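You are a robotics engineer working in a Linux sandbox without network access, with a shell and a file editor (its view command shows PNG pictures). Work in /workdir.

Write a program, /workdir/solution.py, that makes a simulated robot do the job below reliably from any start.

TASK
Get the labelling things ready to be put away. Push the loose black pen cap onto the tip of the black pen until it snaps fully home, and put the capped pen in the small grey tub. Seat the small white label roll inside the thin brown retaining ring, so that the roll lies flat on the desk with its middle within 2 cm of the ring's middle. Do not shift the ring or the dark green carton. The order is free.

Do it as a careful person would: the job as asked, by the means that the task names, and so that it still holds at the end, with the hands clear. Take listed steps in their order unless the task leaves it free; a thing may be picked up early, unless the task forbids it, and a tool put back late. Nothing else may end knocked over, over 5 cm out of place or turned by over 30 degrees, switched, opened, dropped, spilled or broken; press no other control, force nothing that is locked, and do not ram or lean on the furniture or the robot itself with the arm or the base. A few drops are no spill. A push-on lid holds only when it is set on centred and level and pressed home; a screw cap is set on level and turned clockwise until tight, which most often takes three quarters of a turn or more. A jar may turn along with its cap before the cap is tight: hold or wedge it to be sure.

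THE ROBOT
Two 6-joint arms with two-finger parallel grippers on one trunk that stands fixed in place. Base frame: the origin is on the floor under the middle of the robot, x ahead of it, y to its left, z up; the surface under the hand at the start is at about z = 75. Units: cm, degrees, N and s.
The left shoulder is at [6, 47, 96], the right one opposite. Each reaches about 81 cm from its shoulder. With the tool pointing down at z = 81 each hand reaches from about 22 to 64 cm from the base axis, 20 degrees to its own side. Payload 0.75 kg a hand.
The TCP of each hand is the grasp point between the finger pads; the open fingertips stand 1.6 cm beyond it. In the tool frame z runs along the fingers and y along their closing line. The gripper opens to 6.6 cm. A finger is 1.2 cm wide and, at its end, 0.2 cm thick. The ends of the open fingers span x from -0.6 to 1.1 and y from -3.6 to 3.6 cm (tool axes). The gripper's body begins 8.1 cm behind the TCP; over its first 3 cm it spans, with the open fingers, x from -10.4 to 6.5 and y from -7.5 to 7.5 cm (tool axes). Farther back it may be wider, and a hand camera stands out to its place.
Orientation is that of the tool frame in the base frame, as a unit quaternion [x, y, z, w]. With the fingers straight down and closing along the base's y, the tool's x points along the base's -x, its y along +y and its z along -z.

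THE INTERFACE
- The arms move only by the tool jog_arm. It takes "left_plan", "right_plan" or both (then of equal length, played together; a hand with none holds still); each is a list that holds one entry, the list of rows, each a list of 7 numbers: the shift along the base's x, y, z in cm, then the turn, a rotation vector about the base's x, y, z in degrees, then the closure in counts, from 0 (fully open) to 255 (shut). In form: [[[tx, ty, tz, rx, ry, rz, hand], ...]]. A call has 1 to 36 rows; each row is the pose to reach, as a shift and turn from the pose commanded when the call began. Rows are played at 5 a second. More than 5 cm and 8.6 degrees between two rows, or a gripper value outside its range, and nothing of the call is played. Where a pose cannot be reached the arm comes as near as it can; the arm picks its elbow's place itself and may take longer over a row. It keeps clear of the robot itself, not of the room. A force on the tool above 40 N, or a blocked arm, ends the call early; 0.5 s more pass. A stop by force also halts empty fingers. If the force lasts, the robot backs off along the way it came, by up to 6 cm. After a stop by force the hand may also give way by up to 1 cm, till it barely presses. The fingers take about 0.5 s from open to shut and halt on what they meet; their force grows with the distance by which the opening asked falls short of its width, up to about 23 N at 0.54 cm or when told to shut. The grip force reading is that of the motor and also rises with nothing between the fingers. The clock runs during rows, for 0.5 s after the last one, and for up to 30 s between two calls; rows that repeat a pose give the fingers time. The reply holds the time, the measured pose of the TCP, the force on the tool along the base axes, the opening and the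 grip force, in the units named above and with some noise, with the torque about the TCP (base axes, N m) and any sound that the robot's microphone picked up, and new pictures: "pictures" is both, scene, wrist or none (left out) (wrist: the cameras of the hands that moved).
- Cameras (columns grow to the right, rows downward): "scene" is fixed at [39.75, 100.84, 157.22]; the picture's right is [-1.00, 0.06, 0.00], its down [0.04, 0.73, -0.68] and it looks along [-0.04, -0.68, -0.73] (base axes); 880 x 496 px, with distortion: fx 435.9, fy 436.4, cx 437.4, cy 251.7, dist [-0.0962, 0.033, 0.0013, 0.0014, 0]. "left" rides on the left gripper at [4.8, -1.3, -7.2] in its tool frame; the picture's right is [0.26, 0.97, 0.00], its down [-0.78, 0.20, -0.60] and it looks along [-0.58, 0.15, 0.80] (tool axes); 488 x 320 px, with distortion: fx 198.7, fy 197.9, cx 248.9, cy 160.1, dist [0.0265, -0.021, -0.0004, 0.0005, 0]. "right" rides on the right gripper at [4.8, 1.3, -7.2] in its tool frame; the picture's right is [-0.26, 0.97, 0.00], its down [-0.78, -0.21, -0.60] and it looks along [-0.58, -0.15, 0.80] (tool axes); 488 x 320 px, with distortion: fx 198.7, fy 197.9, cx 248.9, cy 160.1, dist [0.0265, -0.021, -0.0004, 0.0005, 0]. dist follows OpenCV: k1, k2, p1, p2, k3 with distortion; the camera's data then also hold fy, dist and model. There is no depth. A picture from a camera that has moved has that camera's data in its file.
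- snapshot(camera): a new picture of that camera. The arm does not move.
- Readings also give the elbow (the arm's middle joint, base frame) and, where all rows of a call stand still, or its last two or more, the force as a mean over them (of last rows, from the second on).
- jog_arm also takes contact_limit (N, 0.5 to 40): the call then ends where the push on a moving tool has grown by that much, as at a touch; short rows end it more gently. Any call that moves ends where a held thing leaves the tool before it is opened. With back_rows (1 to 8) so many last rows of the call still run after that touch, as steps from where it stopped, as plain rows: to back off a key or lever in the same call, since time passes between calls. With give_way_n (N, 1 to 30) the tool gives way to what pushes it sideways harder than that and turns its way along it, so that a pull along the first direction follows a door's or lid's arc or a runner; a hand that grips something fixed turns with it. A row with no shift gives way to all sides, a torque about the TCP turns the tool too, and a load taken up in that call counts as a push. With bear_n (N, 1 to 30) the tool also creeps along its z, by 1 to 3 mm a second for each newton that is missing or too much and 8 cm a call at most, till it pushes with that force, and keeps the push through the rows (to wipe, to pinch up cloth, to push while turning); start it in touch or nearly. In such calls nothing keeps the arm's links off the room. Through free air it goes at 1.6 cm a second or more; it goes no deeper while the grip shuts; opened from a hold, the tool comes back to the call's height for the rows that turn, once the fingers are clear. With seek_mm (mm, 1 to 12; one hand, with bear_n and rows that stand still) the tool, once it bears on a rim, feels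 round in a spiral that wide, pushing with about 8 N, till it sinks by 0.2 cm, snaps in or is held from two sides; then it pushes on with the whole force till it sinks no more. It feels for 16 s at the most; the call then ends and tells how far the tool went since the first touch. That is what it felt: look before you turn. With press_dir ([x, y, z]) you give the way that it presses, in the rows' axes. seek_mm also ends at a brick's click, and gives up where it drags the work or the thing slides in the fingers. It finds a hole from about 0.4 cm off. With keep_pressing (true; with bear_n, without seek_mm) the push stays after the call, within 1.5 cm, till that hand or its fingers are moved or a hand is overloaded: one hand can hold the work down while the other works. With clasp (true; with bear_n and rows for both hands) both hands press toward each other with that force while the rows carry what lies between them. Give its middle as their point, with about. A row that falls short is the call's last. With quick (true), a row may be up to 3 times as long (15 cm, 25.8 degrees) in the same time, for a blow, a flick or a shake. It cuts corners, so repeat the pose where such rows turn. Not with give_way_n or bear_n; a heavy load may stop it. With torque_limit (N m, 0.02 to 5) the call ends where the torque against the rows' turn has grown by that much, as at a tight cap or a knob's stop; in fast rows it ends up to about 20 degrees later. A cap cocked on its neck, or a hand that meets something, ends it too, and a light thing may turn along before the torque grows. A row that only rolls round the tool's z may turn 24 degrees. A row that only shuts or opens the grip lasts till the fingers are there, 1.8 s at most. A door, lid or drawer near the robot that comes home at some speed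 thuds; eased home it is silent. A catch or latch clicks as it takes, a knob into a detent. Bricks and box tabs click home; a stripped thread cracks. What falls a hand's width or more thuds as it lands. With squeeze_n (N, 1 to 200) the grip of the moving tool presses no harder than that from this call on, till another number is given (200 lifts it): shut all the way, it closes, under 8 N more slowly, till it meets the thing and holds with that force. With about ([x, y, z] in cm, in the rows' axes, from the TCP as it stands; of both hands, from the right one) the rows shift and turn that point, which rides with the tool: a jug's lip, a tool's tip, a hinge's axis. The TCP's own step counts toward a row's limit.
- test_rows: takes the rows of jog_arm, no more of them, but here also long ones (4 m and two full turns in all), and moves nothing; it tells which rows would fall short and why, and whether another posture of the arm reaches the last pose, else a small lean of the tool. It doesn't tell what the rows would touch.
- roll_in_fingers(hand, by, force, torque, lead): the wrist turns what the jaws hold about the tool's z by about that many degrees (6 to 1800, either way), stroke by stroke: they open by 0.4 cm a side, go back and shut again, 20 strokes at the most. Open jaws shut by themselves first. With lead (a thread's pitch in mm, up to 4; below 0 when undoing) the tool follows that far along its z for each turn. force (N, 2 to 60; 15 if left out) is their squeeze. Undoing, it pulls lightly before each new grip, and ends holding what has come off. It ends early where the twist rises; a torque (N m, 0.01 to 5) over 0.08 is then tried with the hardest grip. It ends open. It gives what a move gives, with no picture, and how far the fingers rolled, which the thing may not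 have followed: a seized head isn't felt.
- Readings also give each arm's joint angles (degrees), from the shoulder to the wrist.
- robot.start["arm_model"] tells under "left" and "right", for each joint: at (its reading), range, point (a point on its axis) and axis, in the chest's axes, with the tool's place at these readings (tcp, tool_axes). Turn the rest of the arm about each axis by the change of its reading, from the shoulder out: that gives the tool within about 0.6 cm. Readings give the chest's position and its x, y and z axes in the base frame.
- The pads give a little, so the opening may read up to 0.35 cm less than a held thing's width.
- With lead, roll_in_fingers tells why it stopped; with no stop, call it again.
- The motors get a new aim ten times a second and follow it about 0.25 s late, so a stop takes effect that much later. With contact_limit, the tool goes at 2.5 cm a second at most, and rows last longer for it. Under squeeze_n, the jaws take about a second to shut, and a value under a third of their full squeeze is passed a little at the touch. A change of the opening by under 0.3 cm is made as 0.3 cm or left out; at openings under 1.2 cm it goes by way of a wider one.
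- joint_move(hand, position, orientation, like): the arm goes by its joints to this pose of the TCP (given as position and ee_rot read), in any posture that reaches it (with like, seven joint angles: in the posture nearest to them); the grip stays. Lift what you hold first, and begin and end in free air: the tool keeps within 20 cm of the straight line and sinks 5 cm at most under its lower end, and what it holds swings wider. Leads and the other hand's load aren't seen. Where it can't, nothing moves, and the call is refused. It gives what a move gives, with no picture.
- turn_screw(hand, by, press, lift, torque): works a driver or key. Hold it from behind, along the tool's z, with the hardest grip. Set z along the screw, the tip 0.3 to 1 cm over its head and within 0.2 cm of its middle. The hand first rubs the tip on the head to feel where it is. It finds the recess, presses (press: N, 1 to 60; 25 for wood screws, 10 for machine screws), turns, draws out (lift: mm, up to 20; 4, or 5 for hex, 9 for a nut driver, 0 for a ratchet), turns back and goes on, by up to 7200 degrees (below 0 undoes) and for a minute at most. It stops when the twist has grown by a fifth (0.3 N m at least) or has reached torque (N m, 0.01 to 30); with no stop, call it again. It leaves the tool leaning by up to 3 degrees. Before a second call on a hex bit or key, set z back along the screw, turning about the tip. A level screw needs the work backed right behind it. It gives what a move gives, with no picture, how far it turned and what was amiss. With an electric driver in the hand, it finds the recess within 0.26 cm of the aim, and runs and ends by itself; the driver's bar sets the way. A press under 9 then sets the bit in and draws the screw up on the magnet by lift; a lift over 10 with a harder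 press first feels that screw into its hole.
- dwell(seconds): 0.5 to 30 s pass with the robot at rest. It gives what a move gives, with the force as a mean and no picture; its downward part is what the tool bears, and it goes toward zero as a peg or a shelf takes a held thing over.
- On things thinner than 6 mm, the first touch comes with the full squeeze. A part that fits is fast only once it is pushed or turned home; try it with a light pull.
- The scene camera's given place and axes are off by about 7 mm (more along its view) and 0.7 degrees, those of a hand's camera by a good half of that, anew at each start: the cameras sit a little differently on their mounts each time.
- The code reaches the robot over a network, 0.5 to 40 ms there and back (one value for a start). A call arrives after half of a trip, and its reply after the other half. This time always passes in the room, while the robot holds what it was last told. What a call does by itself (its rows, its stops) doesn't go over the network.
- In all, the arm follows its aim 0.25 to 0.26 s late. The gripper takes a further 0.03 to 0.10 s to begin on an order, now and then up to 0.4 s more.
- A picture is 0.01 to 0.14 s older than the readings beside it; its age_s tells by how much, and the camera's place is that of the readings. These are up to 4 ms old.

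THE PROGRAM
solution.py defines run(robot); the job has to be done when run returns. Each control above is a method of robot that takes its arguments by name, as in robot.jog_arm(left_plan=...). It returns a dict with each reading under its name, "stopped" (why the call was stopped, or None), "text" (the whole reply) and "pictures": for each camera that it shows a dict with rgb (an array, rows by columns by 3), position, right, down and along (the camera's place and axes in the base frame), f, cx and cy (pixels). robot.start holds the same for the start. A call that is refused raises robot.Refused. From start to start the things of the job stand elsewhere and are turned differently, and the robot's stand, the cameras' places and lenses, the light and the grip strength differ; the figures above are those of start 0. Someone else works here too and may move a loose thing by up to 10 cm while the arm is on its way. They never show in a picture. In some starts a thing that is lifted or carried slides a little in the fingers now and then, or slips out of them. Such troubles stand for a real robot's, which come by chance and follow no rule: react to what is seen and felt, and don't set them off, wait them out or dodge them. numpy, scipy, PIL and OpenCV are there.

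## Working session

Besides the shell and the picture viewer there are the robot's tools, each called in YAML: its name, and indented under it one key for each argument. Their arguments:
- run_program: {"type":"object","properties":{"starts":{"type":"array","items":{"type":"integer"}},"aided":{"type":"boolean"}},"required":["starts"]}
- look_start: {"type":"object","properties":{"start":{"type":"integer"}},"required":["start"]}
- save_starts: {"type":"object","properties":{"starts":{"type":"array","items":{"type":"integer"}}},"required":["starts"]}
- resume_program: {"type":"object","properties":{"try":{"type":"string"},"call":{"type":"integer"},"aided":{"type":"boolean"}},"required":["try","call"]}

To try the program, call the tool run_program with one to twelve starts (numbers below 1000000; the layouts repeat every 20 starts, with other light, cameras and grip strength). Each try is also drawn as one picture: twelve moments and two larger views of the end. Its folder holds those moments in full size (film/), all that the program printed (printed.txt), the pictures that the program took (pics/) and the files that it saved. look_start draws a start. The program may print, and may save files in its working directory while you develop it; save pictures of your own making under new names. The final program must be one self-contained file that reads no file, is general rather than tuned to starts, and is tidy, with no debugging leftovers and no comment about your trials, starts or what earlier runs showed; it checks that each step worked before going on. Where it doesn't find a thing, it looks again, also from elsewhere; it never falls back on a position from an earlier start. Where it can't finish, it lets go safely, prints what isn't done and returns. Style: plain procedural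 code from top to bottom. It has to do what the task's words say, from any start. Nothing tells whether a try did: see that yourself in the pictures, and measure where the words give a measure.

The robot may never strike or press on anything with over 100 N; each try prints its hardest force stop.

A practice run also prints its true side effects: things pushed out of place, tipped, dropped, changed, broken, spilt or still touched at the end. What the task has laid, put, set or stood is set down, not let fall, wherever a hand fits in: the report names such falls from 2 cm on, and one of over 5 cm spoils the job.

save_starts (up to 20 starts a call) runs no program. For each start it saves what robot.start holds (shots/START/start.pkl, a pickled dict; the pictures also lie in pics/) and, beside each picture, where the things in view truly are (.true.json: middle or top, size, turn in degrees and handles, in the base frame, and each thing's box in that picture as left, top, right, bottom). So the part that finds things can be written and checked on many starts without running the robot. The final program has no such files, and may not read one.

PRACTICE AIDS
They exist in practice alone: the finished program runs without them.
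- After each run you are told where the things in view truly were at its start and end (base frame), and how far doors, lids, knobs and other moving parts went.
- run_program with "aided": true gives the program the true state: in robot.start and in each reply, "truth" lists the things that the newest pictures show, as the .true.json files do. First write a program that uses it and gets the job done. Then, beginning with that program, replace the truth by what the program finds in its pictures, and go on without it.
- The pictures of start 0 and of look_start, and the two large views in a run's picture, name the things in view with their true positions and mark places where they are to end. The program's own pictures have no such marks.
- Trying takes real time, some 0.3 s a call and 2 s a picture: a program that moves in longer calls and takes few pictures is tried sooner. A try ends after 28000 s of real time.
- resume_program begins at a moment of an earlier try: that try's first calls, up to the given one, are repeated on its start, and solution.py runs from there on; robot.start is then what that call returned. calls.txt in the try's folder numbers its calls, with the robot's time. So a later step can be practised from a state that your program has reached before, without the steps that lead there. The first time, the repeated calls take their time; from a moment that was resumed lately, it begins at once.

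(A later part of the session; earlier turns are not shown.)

View /workdir/v/a.png

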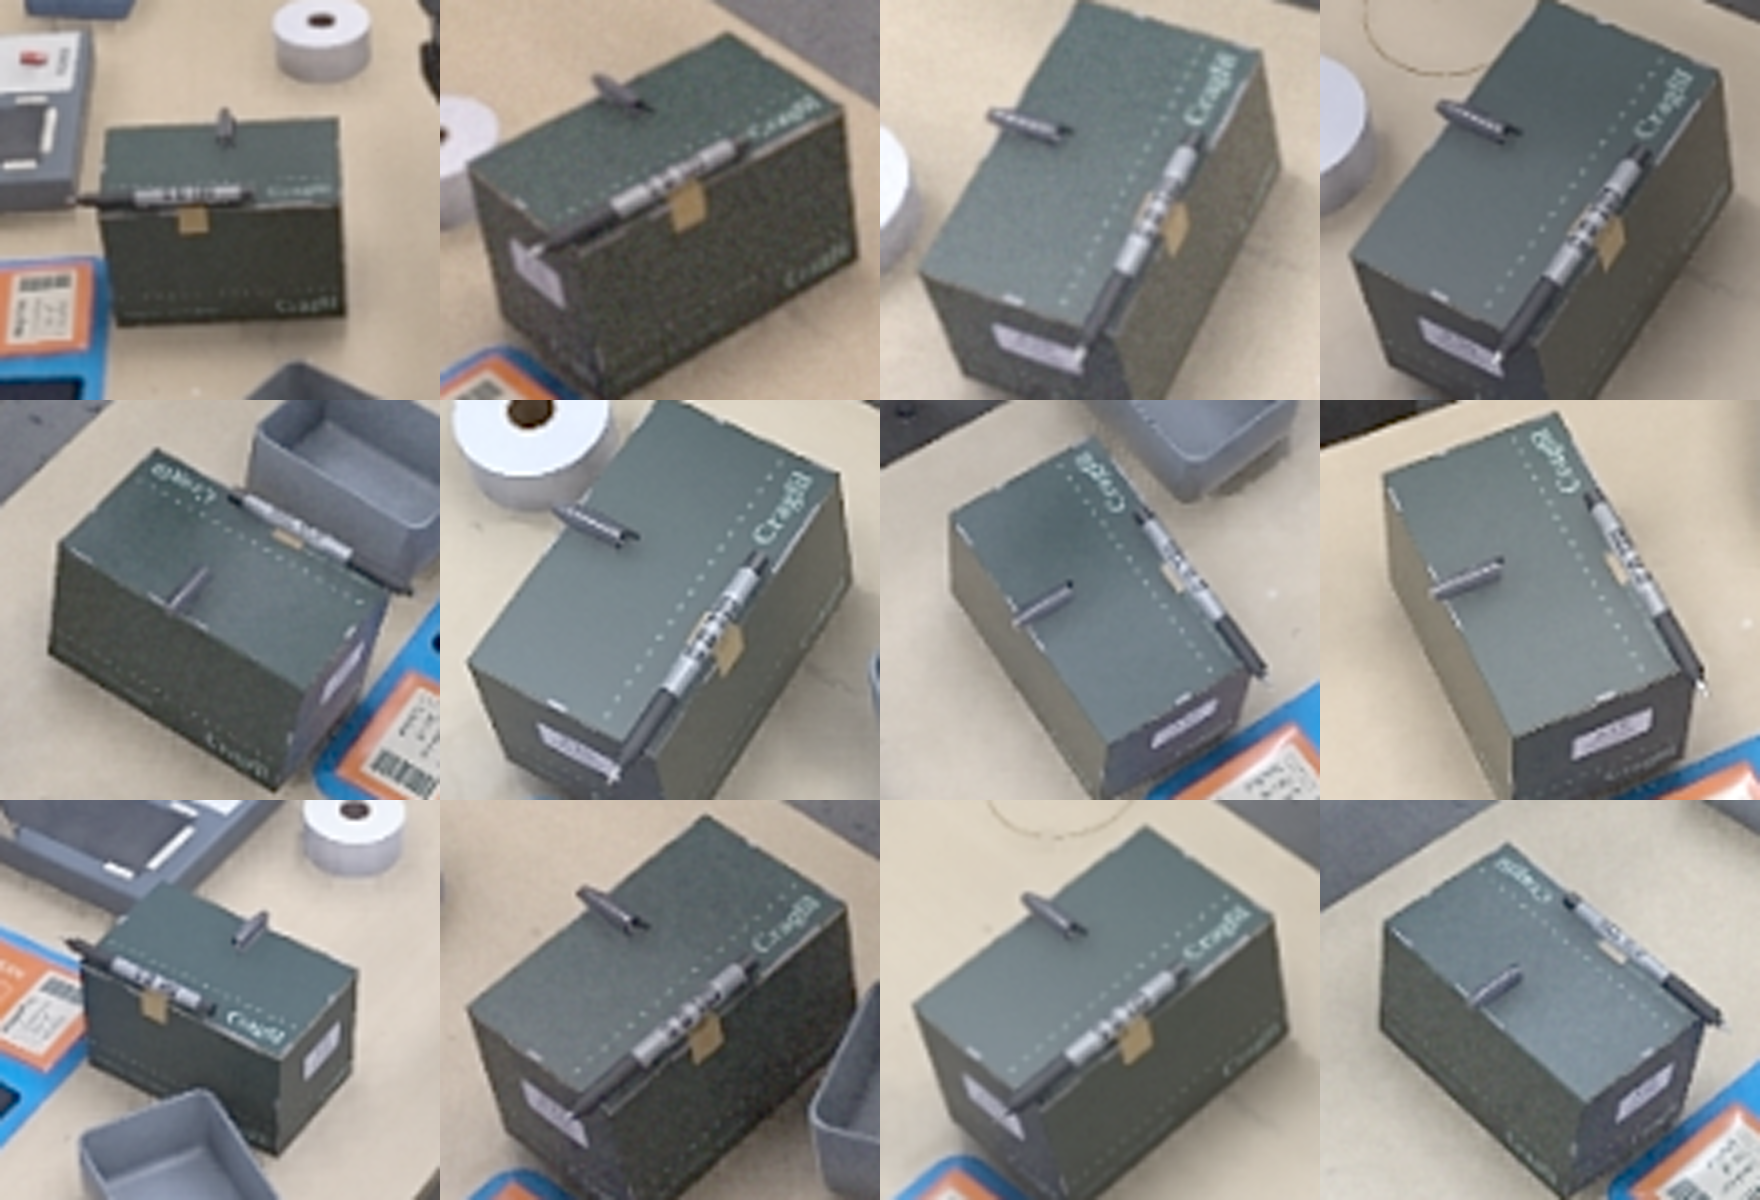

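View /workdir/v/b.png

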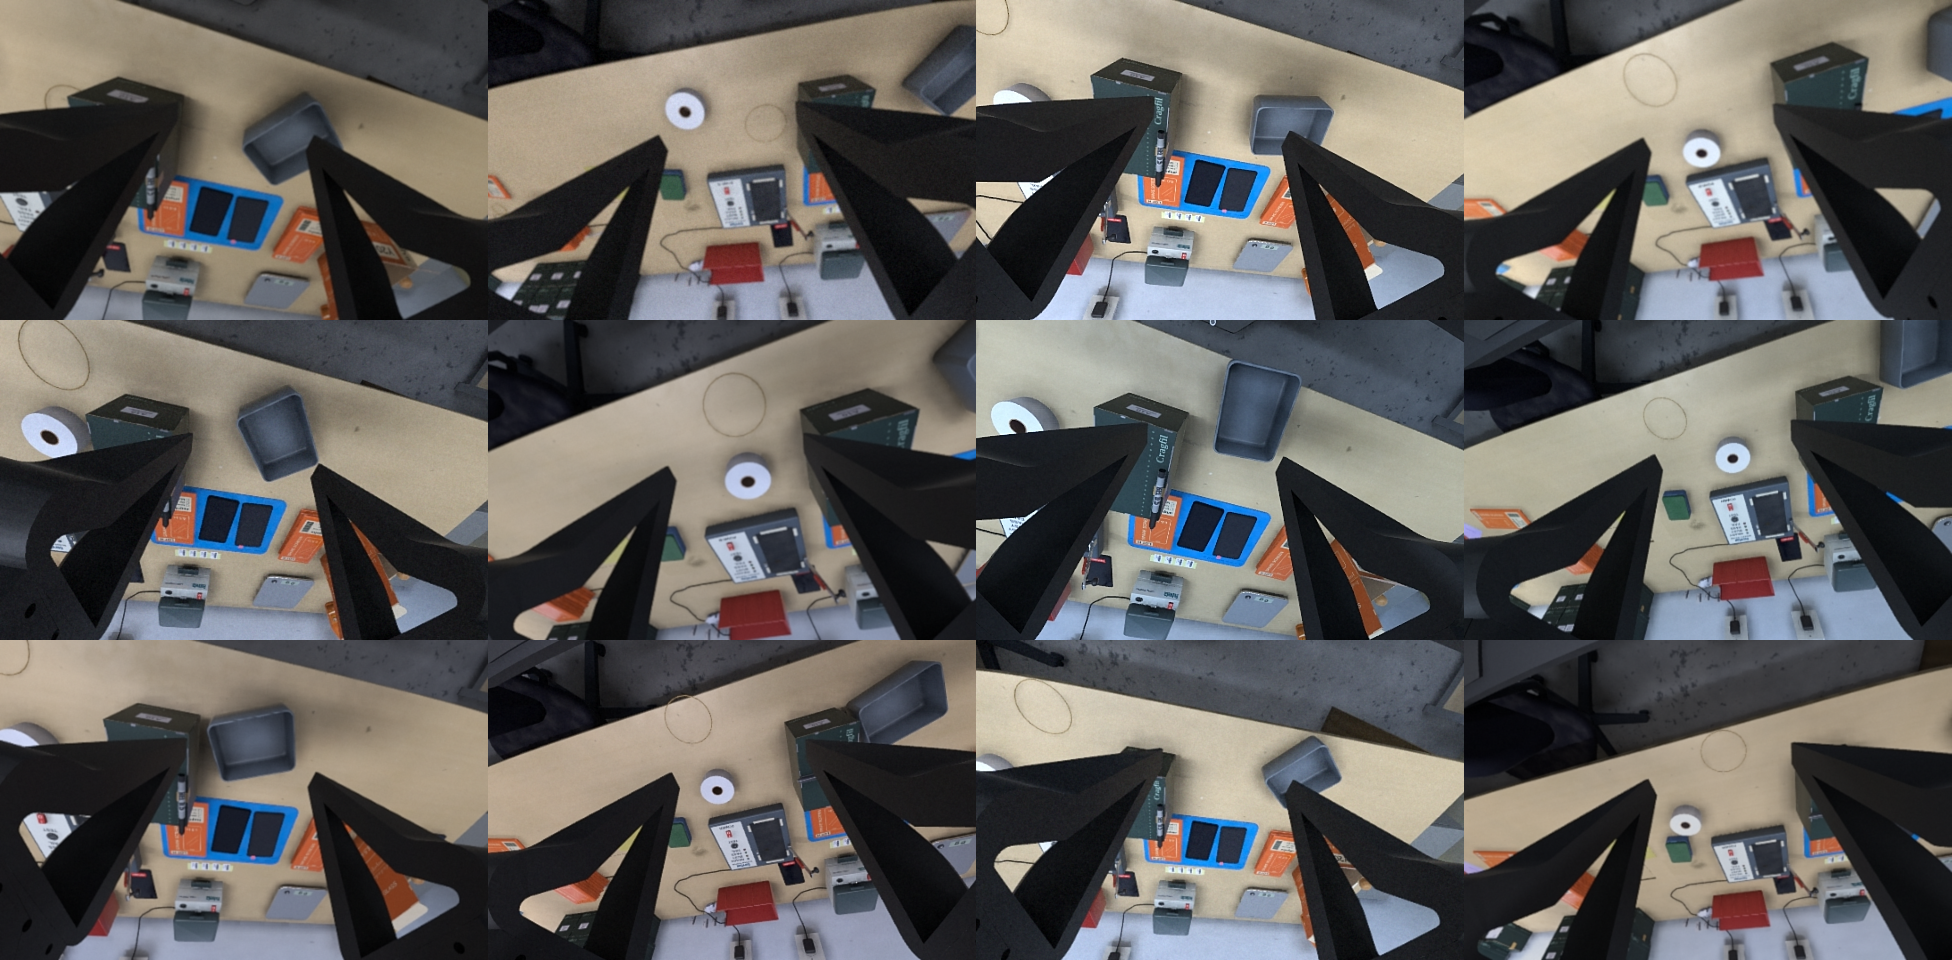

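```bash
cd /workdir; mkdir -p dev; cat > dev/geo.py <<'EOF'
import numpy as np, cv2, json, pickle
from scipy.spatial.transform import Rotation as Rot
from scipy.optimize import least_squares
def cam_of(p):
    K=np.array([[p['f'],0,p['cx']],[0,p['fy'],p['cy']],[0,0,1.]])
    R=np.array([p['right'],p['down'],p['along']],float).T
    u,_,vt=np.linalg.svd(R); R=u@vt
    return dict(K=K,D=np.array(p['dist'],float),R=R,t=np.array(p['position'],float))
def proj(c,P):
    P=np.atleast_2d(np.asarray(P,float))
    Q=(P-c['t'])@c['R']
    return cv2.projectPoints(Q.reshape(-1,1,3),np.zeros(3),np.zeros(3),c['K'],c['D'])[0].reshape(-1,2)
def rays(c,uv):
    uv=np.atleast_2d(np.asarray(uv,float))
    n=cv2.undistortPoints(uv.reshape(-1,1,2),c['K'],c['D']).reshape(-1,2)
    d=np.c_[n,np.ones(len(n))]@c['R'].T
    return d/np.linalg.norm(d,axis=1)[:,None]
def onplane(c,uv,z):
    d=rays(c,uv); return c['t']+d*((z-c['t'][2])/d[:,2])[:,None]
def corners(x):
    s=np.array(x['size'])/2
    R=Rot.from_euler('z',x['yaw'],degrees=True).as_matrix()
    return np.array([[a,b,c] for a in(-1,1) for b in(-1,1) for c in(-1,1)])*s@R.T+x['centre']
EOF
cat > dev/chk.py <<'EOF'
from geo import *
for s in range(0,20):
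    d=pickle.load(open(f'../shots/{s}/start.pkl','rb'))
    for cn in ['left','right','scene']:
        c=cam_of(d['pictures'][cn])
        t=json.load(open(f'../shots/{s}/pics/000_{cn}.true.json'))['things']
        t=[x for x in t if 'box' in x and 'centre' in x and x['tilt']==0 and x['name'] in ('sealed cragfil carton','bare phone screen','filmed phone screen','silicone work mat','desk waste tub','sponge')]
        if len(t)<3: continue
        def res(v):
            cc=dict(c); cc['R']=Rot.from_rotvec(v[:3],degrees=True).as_matrix()@c['R']; cc['t']=c['t']+v[3:]
            r=[]
            for x in t:
                uv=proj(cc,corners(x)); r+=list(np.r_[uv.min(0),uv.max(0)]-x['box'])
            return np.r_[r,v[3:]*1.0]
        o=least_squares(res,np.zeros(6),loss='soft_l1')
        print(s,cn,len(t),o.x.round(2),np.abs(res(np.zeros(6))).mean().round(1),np.abs(o.fun).mean().round(1))
EOF
cd dev; python3 chk.py
```

```text
Traceback (most recent call last):
  File "/workdir/dev/chk.py", line 7, in <module>
    t=[x for x in t if 'box' in x and 'centre' in x and x['tilt']==0 and x['name'] in ('sealed cragfil carton','bare phone screen','filmed phone screen','silicone work mat','desk waste tub','sponge')]
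                                                        ~^^^^^^^^
KeyError: 'tilt'
```

```bash
cd /workdir/dev; sed -i "s/x\['tilt'\]==0/x.get('tilt')==0/" chk.py; python3 chk.py
```

```text
0 left 5 [-1.14  2.25  1.05  0.11 -0.13  0.48] 4.2 1.1
0 right 3 [ 3.26  0.86  5.99  0.29 -2.82 -0.26] 20.2 10.0
0 scene 5 [-0.19 -0.01 -0.2   0.21 -0.4  -0.41] 1.1 0.7
1 left 3 [ 0.59 -1.99 -1.04 -0.35 -0.34 -0.15] 3.3 0.4
1 scene 3 [-0.59 -0.28  0.27 -0.21  0.07  0.21] 2.7 0.4
5 left 5 [ 1.96  0.9  -1.43 -0.19 -0.52  0.41] 2.2 1.1
5 right 4 [-0.05 -0.01 -3.41 -0.46  0.79 -0.12] 10.8 8.2
5 scene 5 [ 0.14  0.27 -0.39  1.5   0.17  1.67] 2.7 2.0
6 left 5 [ 1.4   0.17 -0.32  0.38  0.5   0.04] 3.6 1.0
6 right 5 [  3.46   2.62  -5.75  -7.02 -13.78  14.42] 18.3 15.2
6 scene 5 [ 1.35 -0.46  0.16  0.91 -1.51  0.43] 5.1 0.9
8 left 5 [ 0.67 -6.11 -0.32 -1.57 -1.49 -0.67] 10.0 1.3
8 right 5 [0.25 4.39 1.54 0.12 0.19 6.96] 15.4 10.3
8 scene 5 [-0.08  0.41  0.18  0.27  0.15  1.01] 3.0 1.8
9 left 5 [-0.85  3.71  3.36  0.29 -0.05  0.65] 8.1 0.9
9 right 3 [-1.62 -0.25 -1.66 -0.24 -0.4  -0.06] 8.3 2.2
9 scene 5 [-0.1   0.29 -0.18  0.69 -0.15  0.59] 0.8 0.7
10 left 3 [-0.27 -1.52  1.67 -1.53 -0.52  1.47] 4.6 1.6
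10 scene 3 [-0.54 -0.37  0.57 -0.02  0.05  0.26] 3.7 0.4
13 left 5 [ 3.91 -2.35 -0.67 -0.59 -0.64  0.21] 6.9 1.9
13 right 5 [ 4.88 -1.15  2.67 -1.26 -2.16  0.8 ] 26.2 10.1
13 scene 5 [-0.11  0.81  0.62  0.55  0.85  0.5 ] 1.3 0.6
14 left 4 [-1.18  3.74  1.42  0.42 -0.41  0.43] 6.5 1.0
14 right 4 [ 2.23  5.09 -0.78 -2.24 -7.92  8.49] 87.3 16.4
14 scene 4 [-0.11 -0.08  0.03  0.34 -0.81  0.39] 1.7 0.7
15 left 5 [ 2.04  0.84 -3.59  0.26  0.31  0.51] 2.9 0.7
15 right 3 [-0.45 -0.65  2.37  0.84 -0.28 -0.34] 7.6 7.1
15 scene 5 [-0.42 -0.28  0.53  0.15  0.27  1.3 ] 4.4 0.7
```

```bash
cd /workdir; cat > dev/base.py <<'EOF'
import numpy as np, cv2, pickle
from scipy.spatial.transform import Rotation as Rot
LOG=[]
CMD={}
LAST={}
def keep(tag,r):
    LAST['r']=r
    LOG.append((tag,r,{h:(CMD[h][0].copy(),CMD[h][1].copy(),CMD[h][2]) for h in CMD}))
    return r
def dump():
    pickle.dump(LOG,open('log.pkl','wb'))
def pose(r,h):
    return np.array(r[h+'_position'],float),Rot.from_quat(r[h+'_ee_rot']).as_matrix()
def init(robot):
    for h in ('left','right'):
        p,R=pose(robot.start,h); CMD[h]=[p,R,0]
    keep('start',robot.start)
def rv(v): return Rot.from_rotvec(v,degrees=True).as_matrix()
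def vr(R): return Rot.from_matrix(R).as_rotvec(degrees=True)
DOWN=np.array([[-1.,0,0],[0,1,0],[0,0,-1]])
def tool(yaw=0,pitch=0,roll=0):
    return rv([0,0,yaw])@rv([roll,0,0])@rv([0,pitch,0])@DOWN
def move(robot,tag='',step=3.0,turn=7.0,hold=1,**kw):
    T={h:kw.pop(h) for h in ('left','right') if h in kw}
    n=1
    for h,(p,R,g) in T.items():
        n=max(n,int(np.ceil(np.linalg.norm(np.array(p)-CMD[h][0])/step)),int(np.ceil(np.linalg.norm(vr(R@CMD[h][1].T))/turn)))
    n=min(n,36-hold)
    plans={}
    for h,(p,R,g) in T.items():
        d=np.array(p)-CMD[h][0]; w=vr(R@CMD[h][1].T)
        plans[h+'_plan']=[[[*map(float,d*min(1,i/n)),*map(float,w*min(1,i/n)),int(g)] for i in range(1,n+1+hold)]]
    r=robot.jog_arm(**plans,**kw)
    for h,(p,R,g) in T.items():
        CMD[h]=[np.array(p,float),R,g]
        q,Q=pose(r,h)
        print(tag,h,'t',r['time'],'cmd',np.round(p,2),'err',(q-p).round(2),vr(Q@R.T).round(1),'F',r[h+'_wrist_force'],'gap',r[h+'_finger_gap'],r[h+'_grip_force'],'J',r[h+'_joint angles'],r['stopped'])
    return keep(tag,r)
def thing(r,name):
    for x in r['truth']:
        if x['name']==name: return x
EOF
cat dev/base.py > solution.py; cat >> solution.py <<'EOF'
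def run(robot):
    init(robot)
    print(robot.start.keys())
    print(type(robot.start['truth']))
    try:
        r=move(robot,'a',left=([40,25,105],tool(),0),right=([42,-5,100],tool(),0),pictures='both')
        print(r['text'])
        r=move(robot,'b',right=([46,-3,93],tool(0,20),0),pictures='both')
        r=move(robot,'c',right=([47,-6,93],tool(90,0),0),pictures='both')
        r=move(robot,'d',right=([47.7,-6,90],tool(90,-30),0),pictures='both')
        r=move(robot,'e',right=([47.7,-6,90],tool(90,-45),0),pictures='both')
        r=move(robot,'f',right=([47.7,-6,90],tool(90,-45),215),hold=4,pictures='both')
        r=move(robot,'g',right=([47.7,-6,90],tool(90,-45),255),hold=4,pictures='both')
        r=move(robot,'h',right=([40,-25,100],tool(0,0),0),pictures='both')
        r=move(robot,'i',left=([48,4,95],tool(0,0),0),pictures='both')
        r=move(robot,'j',left=([48,4,90],tool(0,-40),0),pictures='both')
        r=move(robot,'k',left=([48,4,90],tool(0,-40),215),hold=4,pictures='both')
        print(r['text'])
    finally:
        dump()
EOF
```

```text
(no output)
```

run_program:
  starts: [8]
  aided: true

```text
start 8: the program ran to its end; ended at 23 s after 11 calls; force stops 0; side effects: none; picture: runs/002_start8/film.png
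truly, at the start (base frame, cm): gel pen middle [52.0, 4.2, 85.8], turned -90.0 degrees; desk waste tub middle [45.8, 17.4, 78.0], turned -38.0 degrees; small label roll middle [40.4, -13.5, 76.8], turned -50.0 degrees; bare desk strip top [42.7, 13.0, 75.0], turned -90.0 degrees; pen cap middle [47.7, -3.5, 85.7], turned 0.0 degrees; sealed cragfil carton middle [48.0, 0.0, 80.1], turned -90.0 degrees; brown rubber band middle [36.2, -25.7, 75.1], turned -89.0 degrees; bare phone screen middle [66.2, 13.5, 75.4], turned -93.0 degrees; silicone work mat middle [67.5, 13.0, 75.1], turned -89.0 degrees; lot h pouch middle [67.1, 3.2, 75.6]; protective film middle [66.9, 22.5, 75.6], its own corners [[58.4, 25.4, 75.6], [58.9, 18.5, 75.6], [74.6, 19.6, 75.6], [74.1, 26.5, 75.6]], 100% lying open; filmed phone screen middle [66.5, 22.5, 75.4], turned -86.0 degrees
truly, at the end (base frame, cm): gel pen middle [52.0, 4.2, 85.8], turned -90.0 degrees; desk waste tub middle [45.8, 17.4, 78.0], turned -38.0 degrees; small label roll middle [40.4, -13.5, 76.8], turned -50.0 degrees; bare desk strip top [42.7, 13.0, 75.0], turned -90.0 degrees; pen cap middle [47.7, -3.5, 85.7], turned 0.0 degrees; sealed cragfil carton middle [48.0, 0.0, 80.1], turned -90.0 degrees; lot h pouch middle [67.1, 3.2, 75.6]; bare phone screen middle [66.2, 13.5, 75.4], turned -93.0 degrees; silicone work mat middle [67.5, 13.0, 75.1], turned -89.0 degrees; brown rubber band middle [36.2, -25.7, 75.1], turned -89.0 degrees; protective film middle [66.9, 22.5, 75.6], its own corners [[58.4, 25.4, 75.6], [58.9, 18.5, 75.6], [74.6, 19.6, 75.6], [74.1, 26.5, 75.6]], 100% lying open; filmed phone screen middle [66.5, 22.5, 75.4], turned -86.0 degrees; contact bar middle [74.2, -6.8, 85.2], turned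 to 110.0 degrees (shut 0.0, open 110.0); tester switch middle [64.4, -24.6, 78.9], turned to -12.0 degrees (shut -12.0, open 12.0); screen tester middle [71.0, -19.0, 77.4], turned -90.0 degrees; barcode label middle [81.6, 5.5, 75.1], turned -88.0 degrees
truly, parts that move: contact bar turns from 0 (shut) to 110 (open) degrees: 110 at the start, 110 to 110 on the way, 110 at the end; y-series carton tuck flap turns from 4 (shut) to 90 (open) degrees: 18 at the start, 18 to 18 on the way, 18 at the end; tester switch turns from -12 (shut) to 12 (open) degrees: -12 at the start, -12 to -12 on the way, -12 at the end; near dust flap of the y-series carton turns from 0 (shut) to 150 (open) degrees: 142 at the start, 142 to 142 on the way, 142 at the end; y-series carton lid turns from 0 (shut) to 175 (open) degrees: 100 at the start, 100 to 100 on the way, 100 at the end; test key slides from 0 (shut) to 2 (open) mm: -0 at the start, -0 to -0 on the way, -0 at the end
ion: [-0.0, 0.02, 96.0]
chest axes: [[1.0, 0.0, 0.0], [0.0, 1.0, 0.0], [0.0, 0.0, 1.0]]
b right t 3.0 cmd [46 -3 93] err [-3.75 -1.92  6.16] [  0.4 -17.8   0.1] F [-6.1, -6.9, -0.6] gap 6.59 0.1 J [48.6, 54.8, 0.0, 14.2, 2.0, 112.2, 49.2] None
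c right t 6.6 cmd [47 -6 93] err [-3.69 -1.87  4.38] [16.4  3.1 -0.1] F [18.0, 17.5, 3.3] gap 6.59 0.0 J [41.1, 32.0, 0.0, 61.3, 14.6, 78.4, -50.7] None
d right t 8.4 cmd [47.7 -6.  90. ] err [-3.82 -1.96  4.61] [16.9  2.9  0.5] F [14.8, 9.8, -1.7] gap 6.59 0.0 J [32.3, 25.8, 0.0, 88.1, 53.1, 53.2, -86.0] None
e right t 9.7 cmd [47.7 -6.  90. ] err [-3.67 -1.9   5.58] [17.3  1.4  0.6] F [7.8, 6.2, 0.8] gap 6.59 0.0 J [29.1, 25.7, 0.0, 95.5, 76.7, 53.6, -108.5] None
f right t 11.5 cmd [47.7 -6.  90. ] err [-3.73 -1.96  5.55] [17.3  1.5  0.5] F [3.2, 1.6, -0.5] gap 1.01 0.2 J [29.1, 25.7, 0.0, 95.6, 76.8, 53.8, -108.6] None
g right t 13.2 cmd [47.7 -6.  90. ] err [-3.74 -1.97  5.56] [17.3  1.5  0.6] F [2.4, 3.1, -0.8] gap 0.0 24.9 J [29.0, 25.7, 0.0, 95.7, 76.8, 53.8, -108.7] None
h right t 17.0 cmd [ 40 -25 100] err [-3.8  -2.06  5.61] [ -0.2 -16.9   0.2] F [0.1, -2.4, -8.0] gap 6.59 0.1 J [39.3, -8.2, 0.0, 101.7, -11.1, 73.7, 40.8] None
i left t 19.2 cmd [48  4 95] err [-1.1   2.97  2.01] [-1.  -0.7  0.1] F [-6.6, 7.9, 0.0] gap 6.59 0.0 J [44.3, 57.2, 0.0, 13.9, 0.4, 107.7, 44.4] None
j left t 21.2 cmd [48  4 90] err [-1.27  3.29 -0.49] [ 1.3  1.  -0.5] F [12.0, -18.7, -3.7] gap 6.59 0.0 J [54.8, 33.8, 0.0, 81.0, -43.1, 49.7, 78.0] None
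k left t 23.2 cmd [48  4 90] err [-1.32  3.3  -0.46] [ 1.3  1.1 -0.6] F [5.3, -5.9, -5.7] gap 1.04 0.0 J [54.8, 33.7, 0.0, 81.0, -42.9, 49.8, 77.8] None
time: 23.2
left_position: [46.68, 7.3, 89.54]
left_ee_rot: [0.009, 0.943, 0.009, 0.333]
left_wrist_force: [5.3, -5.9, -5.7]
left_mean force: [7.3, -9.4, -5.62]
left_wrist_torque: [-0.04, 0.01, -0.09]
left_finger_gap: 1.04
left_grip_force: 0.0
left_joint angles: [54.8, 33.7, 0.0, 81.0, -42.9, 49.8, 77.8]
left_elbow: [18.41, 29.31, 117.61]
right_position: [36.25, -27.05, 105.81]
right_ee_rot: [-0.002, 0.989, -0.001, 0.149]
right_wrist_force: [0.8, 0.4, -4.9]
right_mean force: [0.85, -0.59, -4.66]
right_wrist_torque: [0.2, -0.09, 0.04]
right_finger_gap: 6.59
right_grip_force: 0.1
right_joint angles: [39.3, -8.3, 0.0, 101.4, -11.1, 73.8, 40.9]
right_elbow: [7.18, -45.98, 126.48]
left joints allow a turn about the tool's z of: [250.0, -90.0]
chest position: [-0.0, 0.02, 96.0]
chest axes: [[1.0, 0.0, 0.0], [0.0, 1.0, 0.0], [0.0, 0.0, 1.0]]
```

```bash
cd /workdir; ls runs/002_start8 runs/002_start8/*/; cat runs/002_start8/calls.txt | cut -c1-300; head -40 runs/002_start8/printed.txt
```

```text
runs/002_start8:
calls.txt
film
film.png
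log.pkl
pics
printed.txt
solution.py

runs/002_start8/film/:
00_0s.png
01_2s.png
02_3s.png
03_7s.png
04_8s.png
05_10s.png
06_13s.png
07_17s.png
08_19s.png
09_21s.png
10_23s.png
11_23s.png

runs/002_start8/pics/:
000_left.json
000_left.png
000_right.json
000_right.png
000_scene.json
000_scene.png
001_left.json
001_left.png
001_right.json
001_right.png
001_scene.json
001_scene.png
002_right.json
002_right.png
002_scene.json
002_scene.png
003_right.json
003_right.png
003_scene.json
003_scene.png
004_right.json
004_right.png
004_scene.json
004_scene.png
005_right.json
005_right.png
005_scene.json
005_scene.png
006_right.json
006_right.png
006_scene.json
006_scene.png
007_right.json
007_right.png
007_scene.json
007_scene.png
008_right.json
008_right.png
008_scene.json
008_scene.png
009_left.json
009_left.png
009_scene.json
009_scene.png
010_left.json
010_left.png
010_scene.json
010_scene.png
011_left.json
011_left.png
011_scene.json
011_scene.png
1 2.2 s jog_arm
2 3.0 s jog_arm
3 6.6 s jog_arm
4 8.4 s jog_arm
5 9.7 s jog_arm
6 11.5 s jog_arm
7 13.2 s jog_arm
8 17.0 s jog_arm
9 19.2 s jog_arm
10 21.2 s jog_arm
11 23.2 s jog_arm
dict_keys(['stopped', 'text', 'time', 'left_position', 'left_ee_rot', 'left_wrist_force', 'left_wrist_torque', 'left_finger_gap', 'left_grip_force', 'left_joint angles', 'left_elbow', 'right_position', 'right_ee_rot', 'right_wrist_force', 'right_wrist_torque', 'right_finger_gap', 'right_grip_force', 'right_joint angles', 'right_elbow', 'chest position', 'chest axes', 'truth', 'pictures', 'arm_model'])
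<class 'list'>
a left t 2.2 cmd [ 40  25 105] err [ 0.29 -0.02 -1.14] [0.5 1.5 0.2] F [0.2, -1.5, -8.8] gap 6.59 0.1 J [32.5, 10.5, 0.0, 80.7, 0.4, 90.5, 32.7] None
a right t 2.2 cmd [ 42  -5 100] err [-0.19 -0.05 -0.03] [0.1 0.  0.1] F [-19.1, -20.0, -8.9] gap 6.59 0.2 J [49.5, 48.3, 0.0, 25.3, 0.1, 106.4, 49.3] None
time: 2.2
left_position: [40.29, 24.98, 103.86]
left_ee_rot: [-0.002, 1.0, 0.004, -0.013]
left_wrist_force: [0.2, -1.5, -8.8]
left_wrist_torque: [-0.16, -0.44, 0.03]
left_finger_gap: 6.59
left_grip_force: 0.1
left_joint angles: [32.5, 10.5, 0.0, 80.7, 0.4, 90.5, 32.7]
left_elbow: [15.5, 40.91, 124.4]
right_position: [41.81, -5.05, 99.97]
right_ee_rot: [-0.001, 1.0, 0.001, 0.0]
right_wrist_force: [-19.1, -20.0, -8.9]
right_wrist_torque: [0.16, -0.27, -0.04]
right_finger_gap: 6.59
right_grip_force: 0.2
right_joint angles: [49.5, 48.3, 0.0, 25.3, 0.1, 106.4, 49.3]
right_elbow: [23.09, -27.02, 111.51]
left joints allow a turn about the tool's z of: [200.0, -140.0]
right joints allow a turn about the tool's z of: [120.0, -220.0]
chest position: [-0.0, 0.02, 96.0]
chest axes: [[1.0, 0.0, 0.0], [0.0, 1.0, 0.0], [0.0, 0.0, 1.0]]
b right t 3.0 cmd [46 -3 93] err [-3.75 -1.92  6.16] [  0.4 -17.8   0.1] F [-6.1, -6.9, -0.6] gap 6.59 0.1 J [48.6, 54.8, 0.0, 14.2, 2.0, 112.2, 49.2] None
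c right t 6.6 cmd [47 -6 93] err [-3.69 -1.87  4.38] [16.4  3.1 -0.1] F [18.0, 17.5, 3.3] gap 6.59 0.0 J [41.1, 32.0, 0.0, 61.3, 14.6, 78.4, -50.7] None
d right t 8.4 cmd [47.7 -6.  90. ] err [-3.82 -1.96  4.61] [16.9  2.9  0.5] F [14.8, 9.8, -1.7] gap 6.59 0.0 J [32.3, 25.8, 0.0, 88.1, 53.1, 53.2, -86.0] None
e right t 9.7 cmd [47.7 -6.  90. ] err [-3.67 -1.9   5.58] [17.3  1.4  0.6] F [7.8, 6.2, 0.8] gap 6.59 0.0 J [29.1, 25.7, 0.0, 95.5, 76.7, 53.6, -108.5] None
f right t 11.5 cmd [47.7 -6.  90. ] err [-3.73 -1.96  5.55] [17.3  1.5  0.5] F [3.2, 1.6, -0.5] gap 1.01 0.2 J [29.1, 25.7, 0.0, 95.6, 76.8, 53.8, -108.6] None
g right t 13.2 cmd [47.7 -6.  90. ] err [-3.74 -1.97  5.56] [17.3  1.5  0.6] F [2.4, 3.1, -0.8] gap 0.0 24.9 J [29.0, 25.7, 0.0, 95.7, 76.8, 53.8, -108.7] None
h right t 17.0 cmd [ 40 -25 100] err [-3.8  -2.06  5.61] [ -0.2 -16.9   0.2] F [0.1, -2.4, -8.0] gap 6.59 0.1 J [39.3, -8.2, 0.0, 101.7, -11.1, 73.7, 40.8] None
i left t 19.2 cmd [48  4 95] err [-1.1   2.97  2.01] [-1.  -0.7  0.1] F [-6.6, 7.9, 0.0] gap 6.59 0.0 J [44.3, 57.2, 0.0, 13.9, 0.4, 107.7, 44.4] None
j left t 21.2 cmd [48  4 90] err [-1.27  3.29 -0.49] [ 1.3  1.  -0.5] F [12.0, -18.7, -3.7] gap 6.59 0.0 J [54.8, 33.8, 0.0, 81.0, -43.1, 49.7, 78.0] None
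k left t 23.2 cmd [48  4 90] err [-1.32  3.3  -0.46] [ 1.3  1.1 -0.6] F [5.3, -5.9, -5.7] gap 1.04 0.0 J [54.8, 33.7, 0.0, 81.0, -42.9, 49.8, 77.8] None
time: 23.2
left_position: [46.68, 7.3, 89.54]
left_ee_rot: [0.009, 0.943, 0.009, 0.333]
left_wrist_force: [5.3, -5.9, -5.7]
left_mean force: [7.3, -9.4, -5.62]
```

View /workdir/runs/002_start8/film.png

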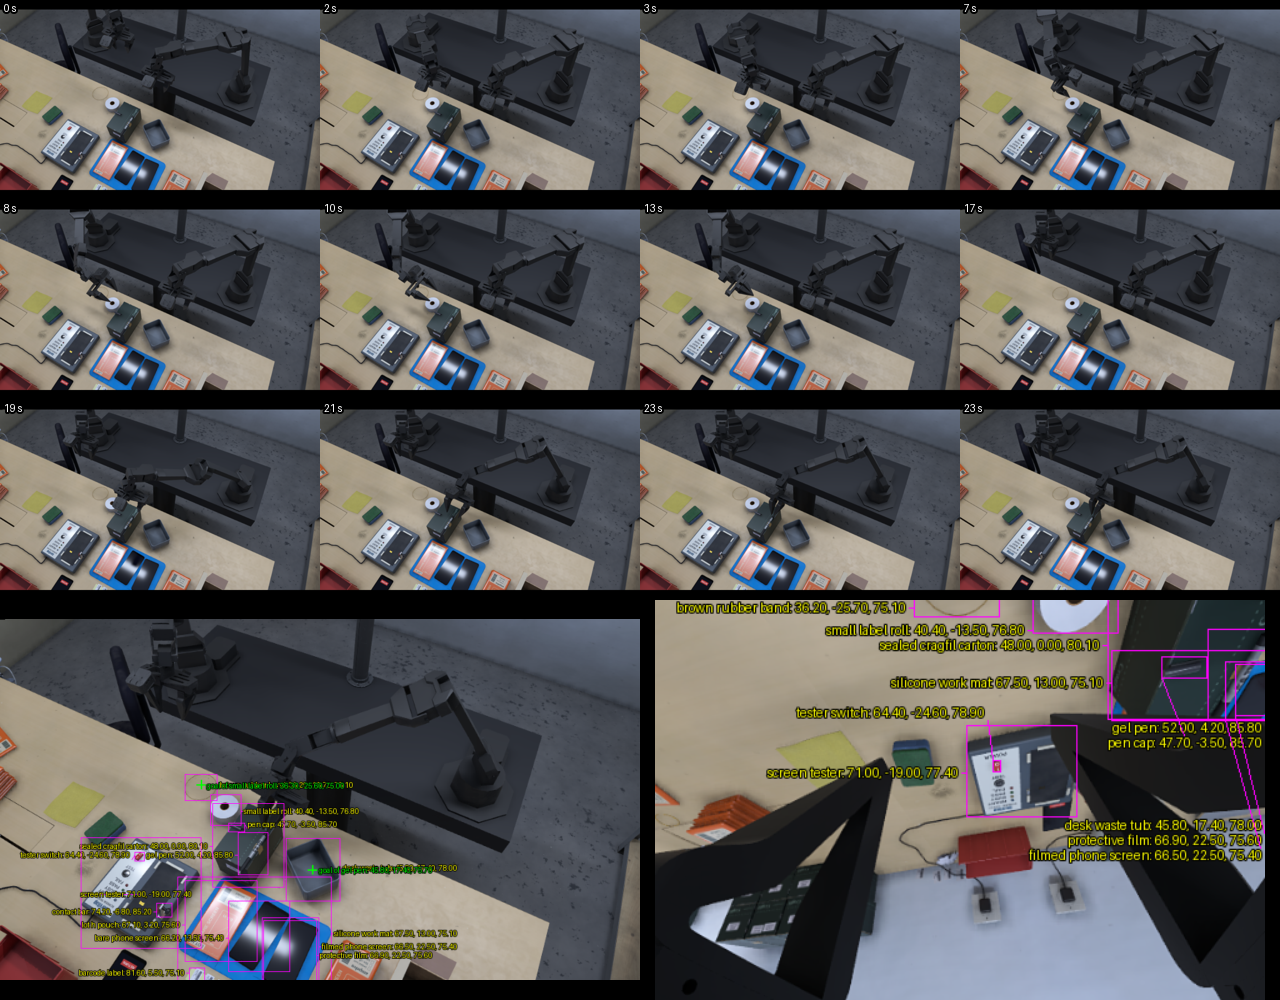

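```bash
cd /workdir; cat > dev/mont.py <<'EOF'
import sys,cv2,numpy as np
def mont(ims,cols,out,scale=1,gamma=1,labels=None):
    o=[]
    for i,im in enumerate(ims):
        if isinstance(im,str): im=cv2.imread(im)
        im=(255*(im/255.)**gamma).astype(np.uint8)
        if scale!=1: im=cv2.resize(im,None,fx=scale,fy=scale,interpolation=cv2.INTER_CUBIC if scale>1 else cv2.INTER_AREA)
        im=np.ascontiguousarray(im)
        if labels: cv2.putText(im,str(labels[i]),(3,14),0,0.5,(0,255,255),1)
        o.append(im)
    H=max(i.shape[0] for i in o);W=max(i.shape[1] for i in o)
    o=[cv2.copyMakeBorder(i,0,H-i.shape[0],0,W-i.shape[1],0) for i in o]
    while len(o)%cols:o.append(o[0]*0)
    cv2.imwrite(out,np.vstack([np.hstack(o[i:i+cols]) for i in range(0,len(o),cols)]))
if __name__=='__main__':
    mont(sys.argv[4:],int(sys.argv[1]),'/workdir/v/a.png',float(sys.argv[2]),float(sys.argv[3]),[a.split('/')[-1] for a in sys.argv[4:]])
EOF
cd runs/002_start8/pics; python3 ../../../dev/mont.py 3 1.2 0.6 001_right.png 003_right.png 005_right.png 006_right.png 007_right.png 009_left.png 010_left.png 011_left.png 001_left.png
```

```text
(no output)
```

View /workdir/v/a.png

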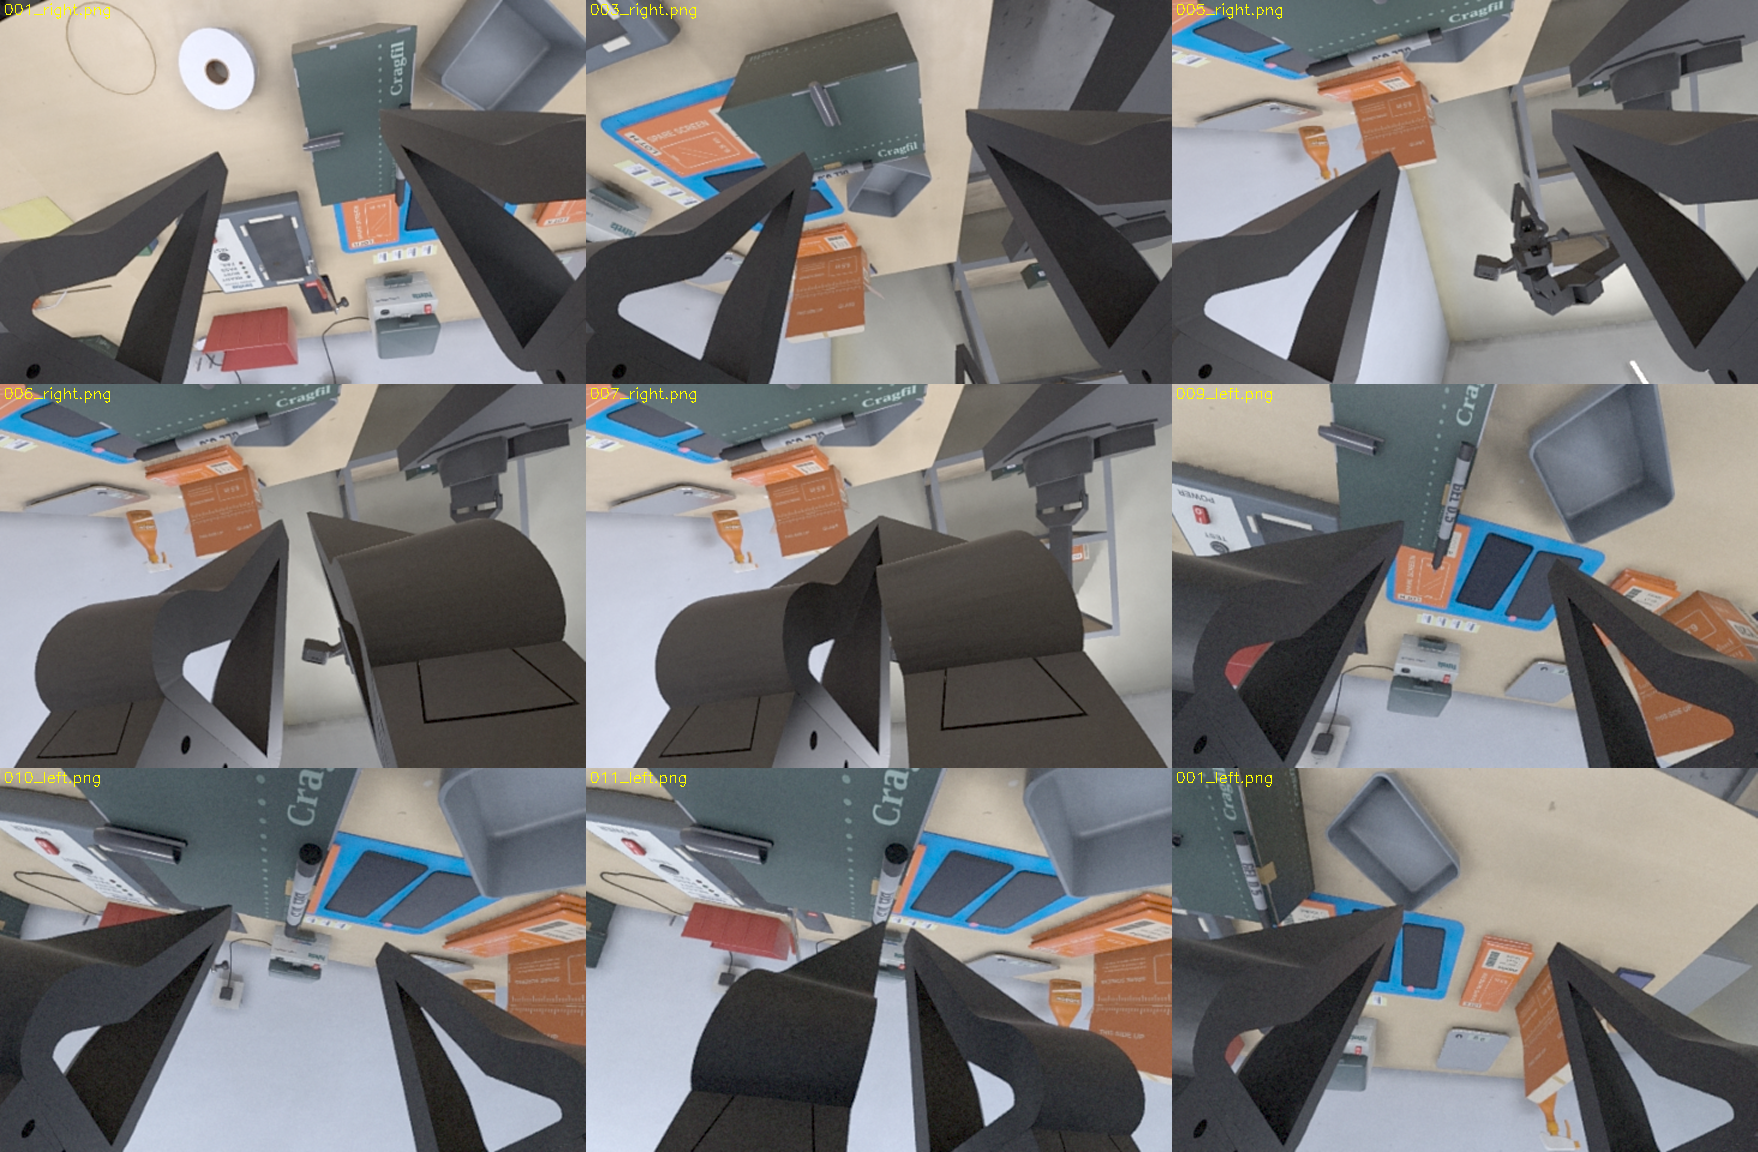

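```bash
cd /workdir; cat >> dev/base.py <<'EOF'
def fk(m,q):
    R=np.eye(3); t=np.zeros(3)
    for i in range(7):
        if i==2: continue
        a=np.array(m['axis'][i],float); a/=np.linalg.norm(a); p=np.array(m['point'][i])
        Q=rv(a*(q[i]-m['at'][i]))
        t=R@(p-Q@p)+t; R=R@Q
    A=np.array(m['tool_axes']).T
    return R@np.array(m['tcp'])+t+[0,0,96],R@A
def reach(h,p,R):
    return np.linalg.norm(np.array(p)-20*R[:,2]-[6,47 if h=='left' else -47,96])
def lean(heading,tilt,flip=False,roll=0):
    # fingers lean by tilt towards heading; flip puts the camera on top
    return rv([0,0,heading])@rv([roll,0,0])@rv([0,-tilt,0])@DOWN@rv([0,0,180 if flip else 0])
EOF
cat dev/base.py > solution.py; cat >> solution.py <<'EOF'
def run(robot):
    init(robot)
    rng=np.random.default_rng(1)
    try:
        move(robot,'park',left=([30,45,105],tool(),0))
        for h,sg in (('right',-1),('left',1)):
            k=0
            while k<14:
                p=np.array([rng.uniform(36,55),sg*rng.uniform(-3,28),rng.uniform(97,106)])
                R=lean(rng.uniform(-20,60)*-sg,rng.uniform(-10,20),roll=rng.uniform(-15,15))
                if reach(h,p,R)>57: continue
                k+=1
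                move(robot,'s',**{h:(p,R,0)},hold=3,pictures='wrist')
            p=np.array([42,sg*14,102.]);R=lean(-sg*20,5)
            for d in ([0,0,0],[0,2,0],[0,0,0],[0,-2,0],[0,0,0],[0,0,2],[0,0,0],[0,0,-2],[0,0,0],[2,0,0],[0,0,0]):
                move(robot,'b',**{h:(p+d,R,0)},hold=3,pictures='wrist')
            for w in (10,0,-10,0):
                move(robot,'w',**{h:(p,R@rv([0,0,w]),0)},hold=3,pictures='wrist')
            move(robot,'park',**{h:([30,sg*45,105],tool(),0)})
    finally:
        dump()
EOF
```

```text
(no output)
```

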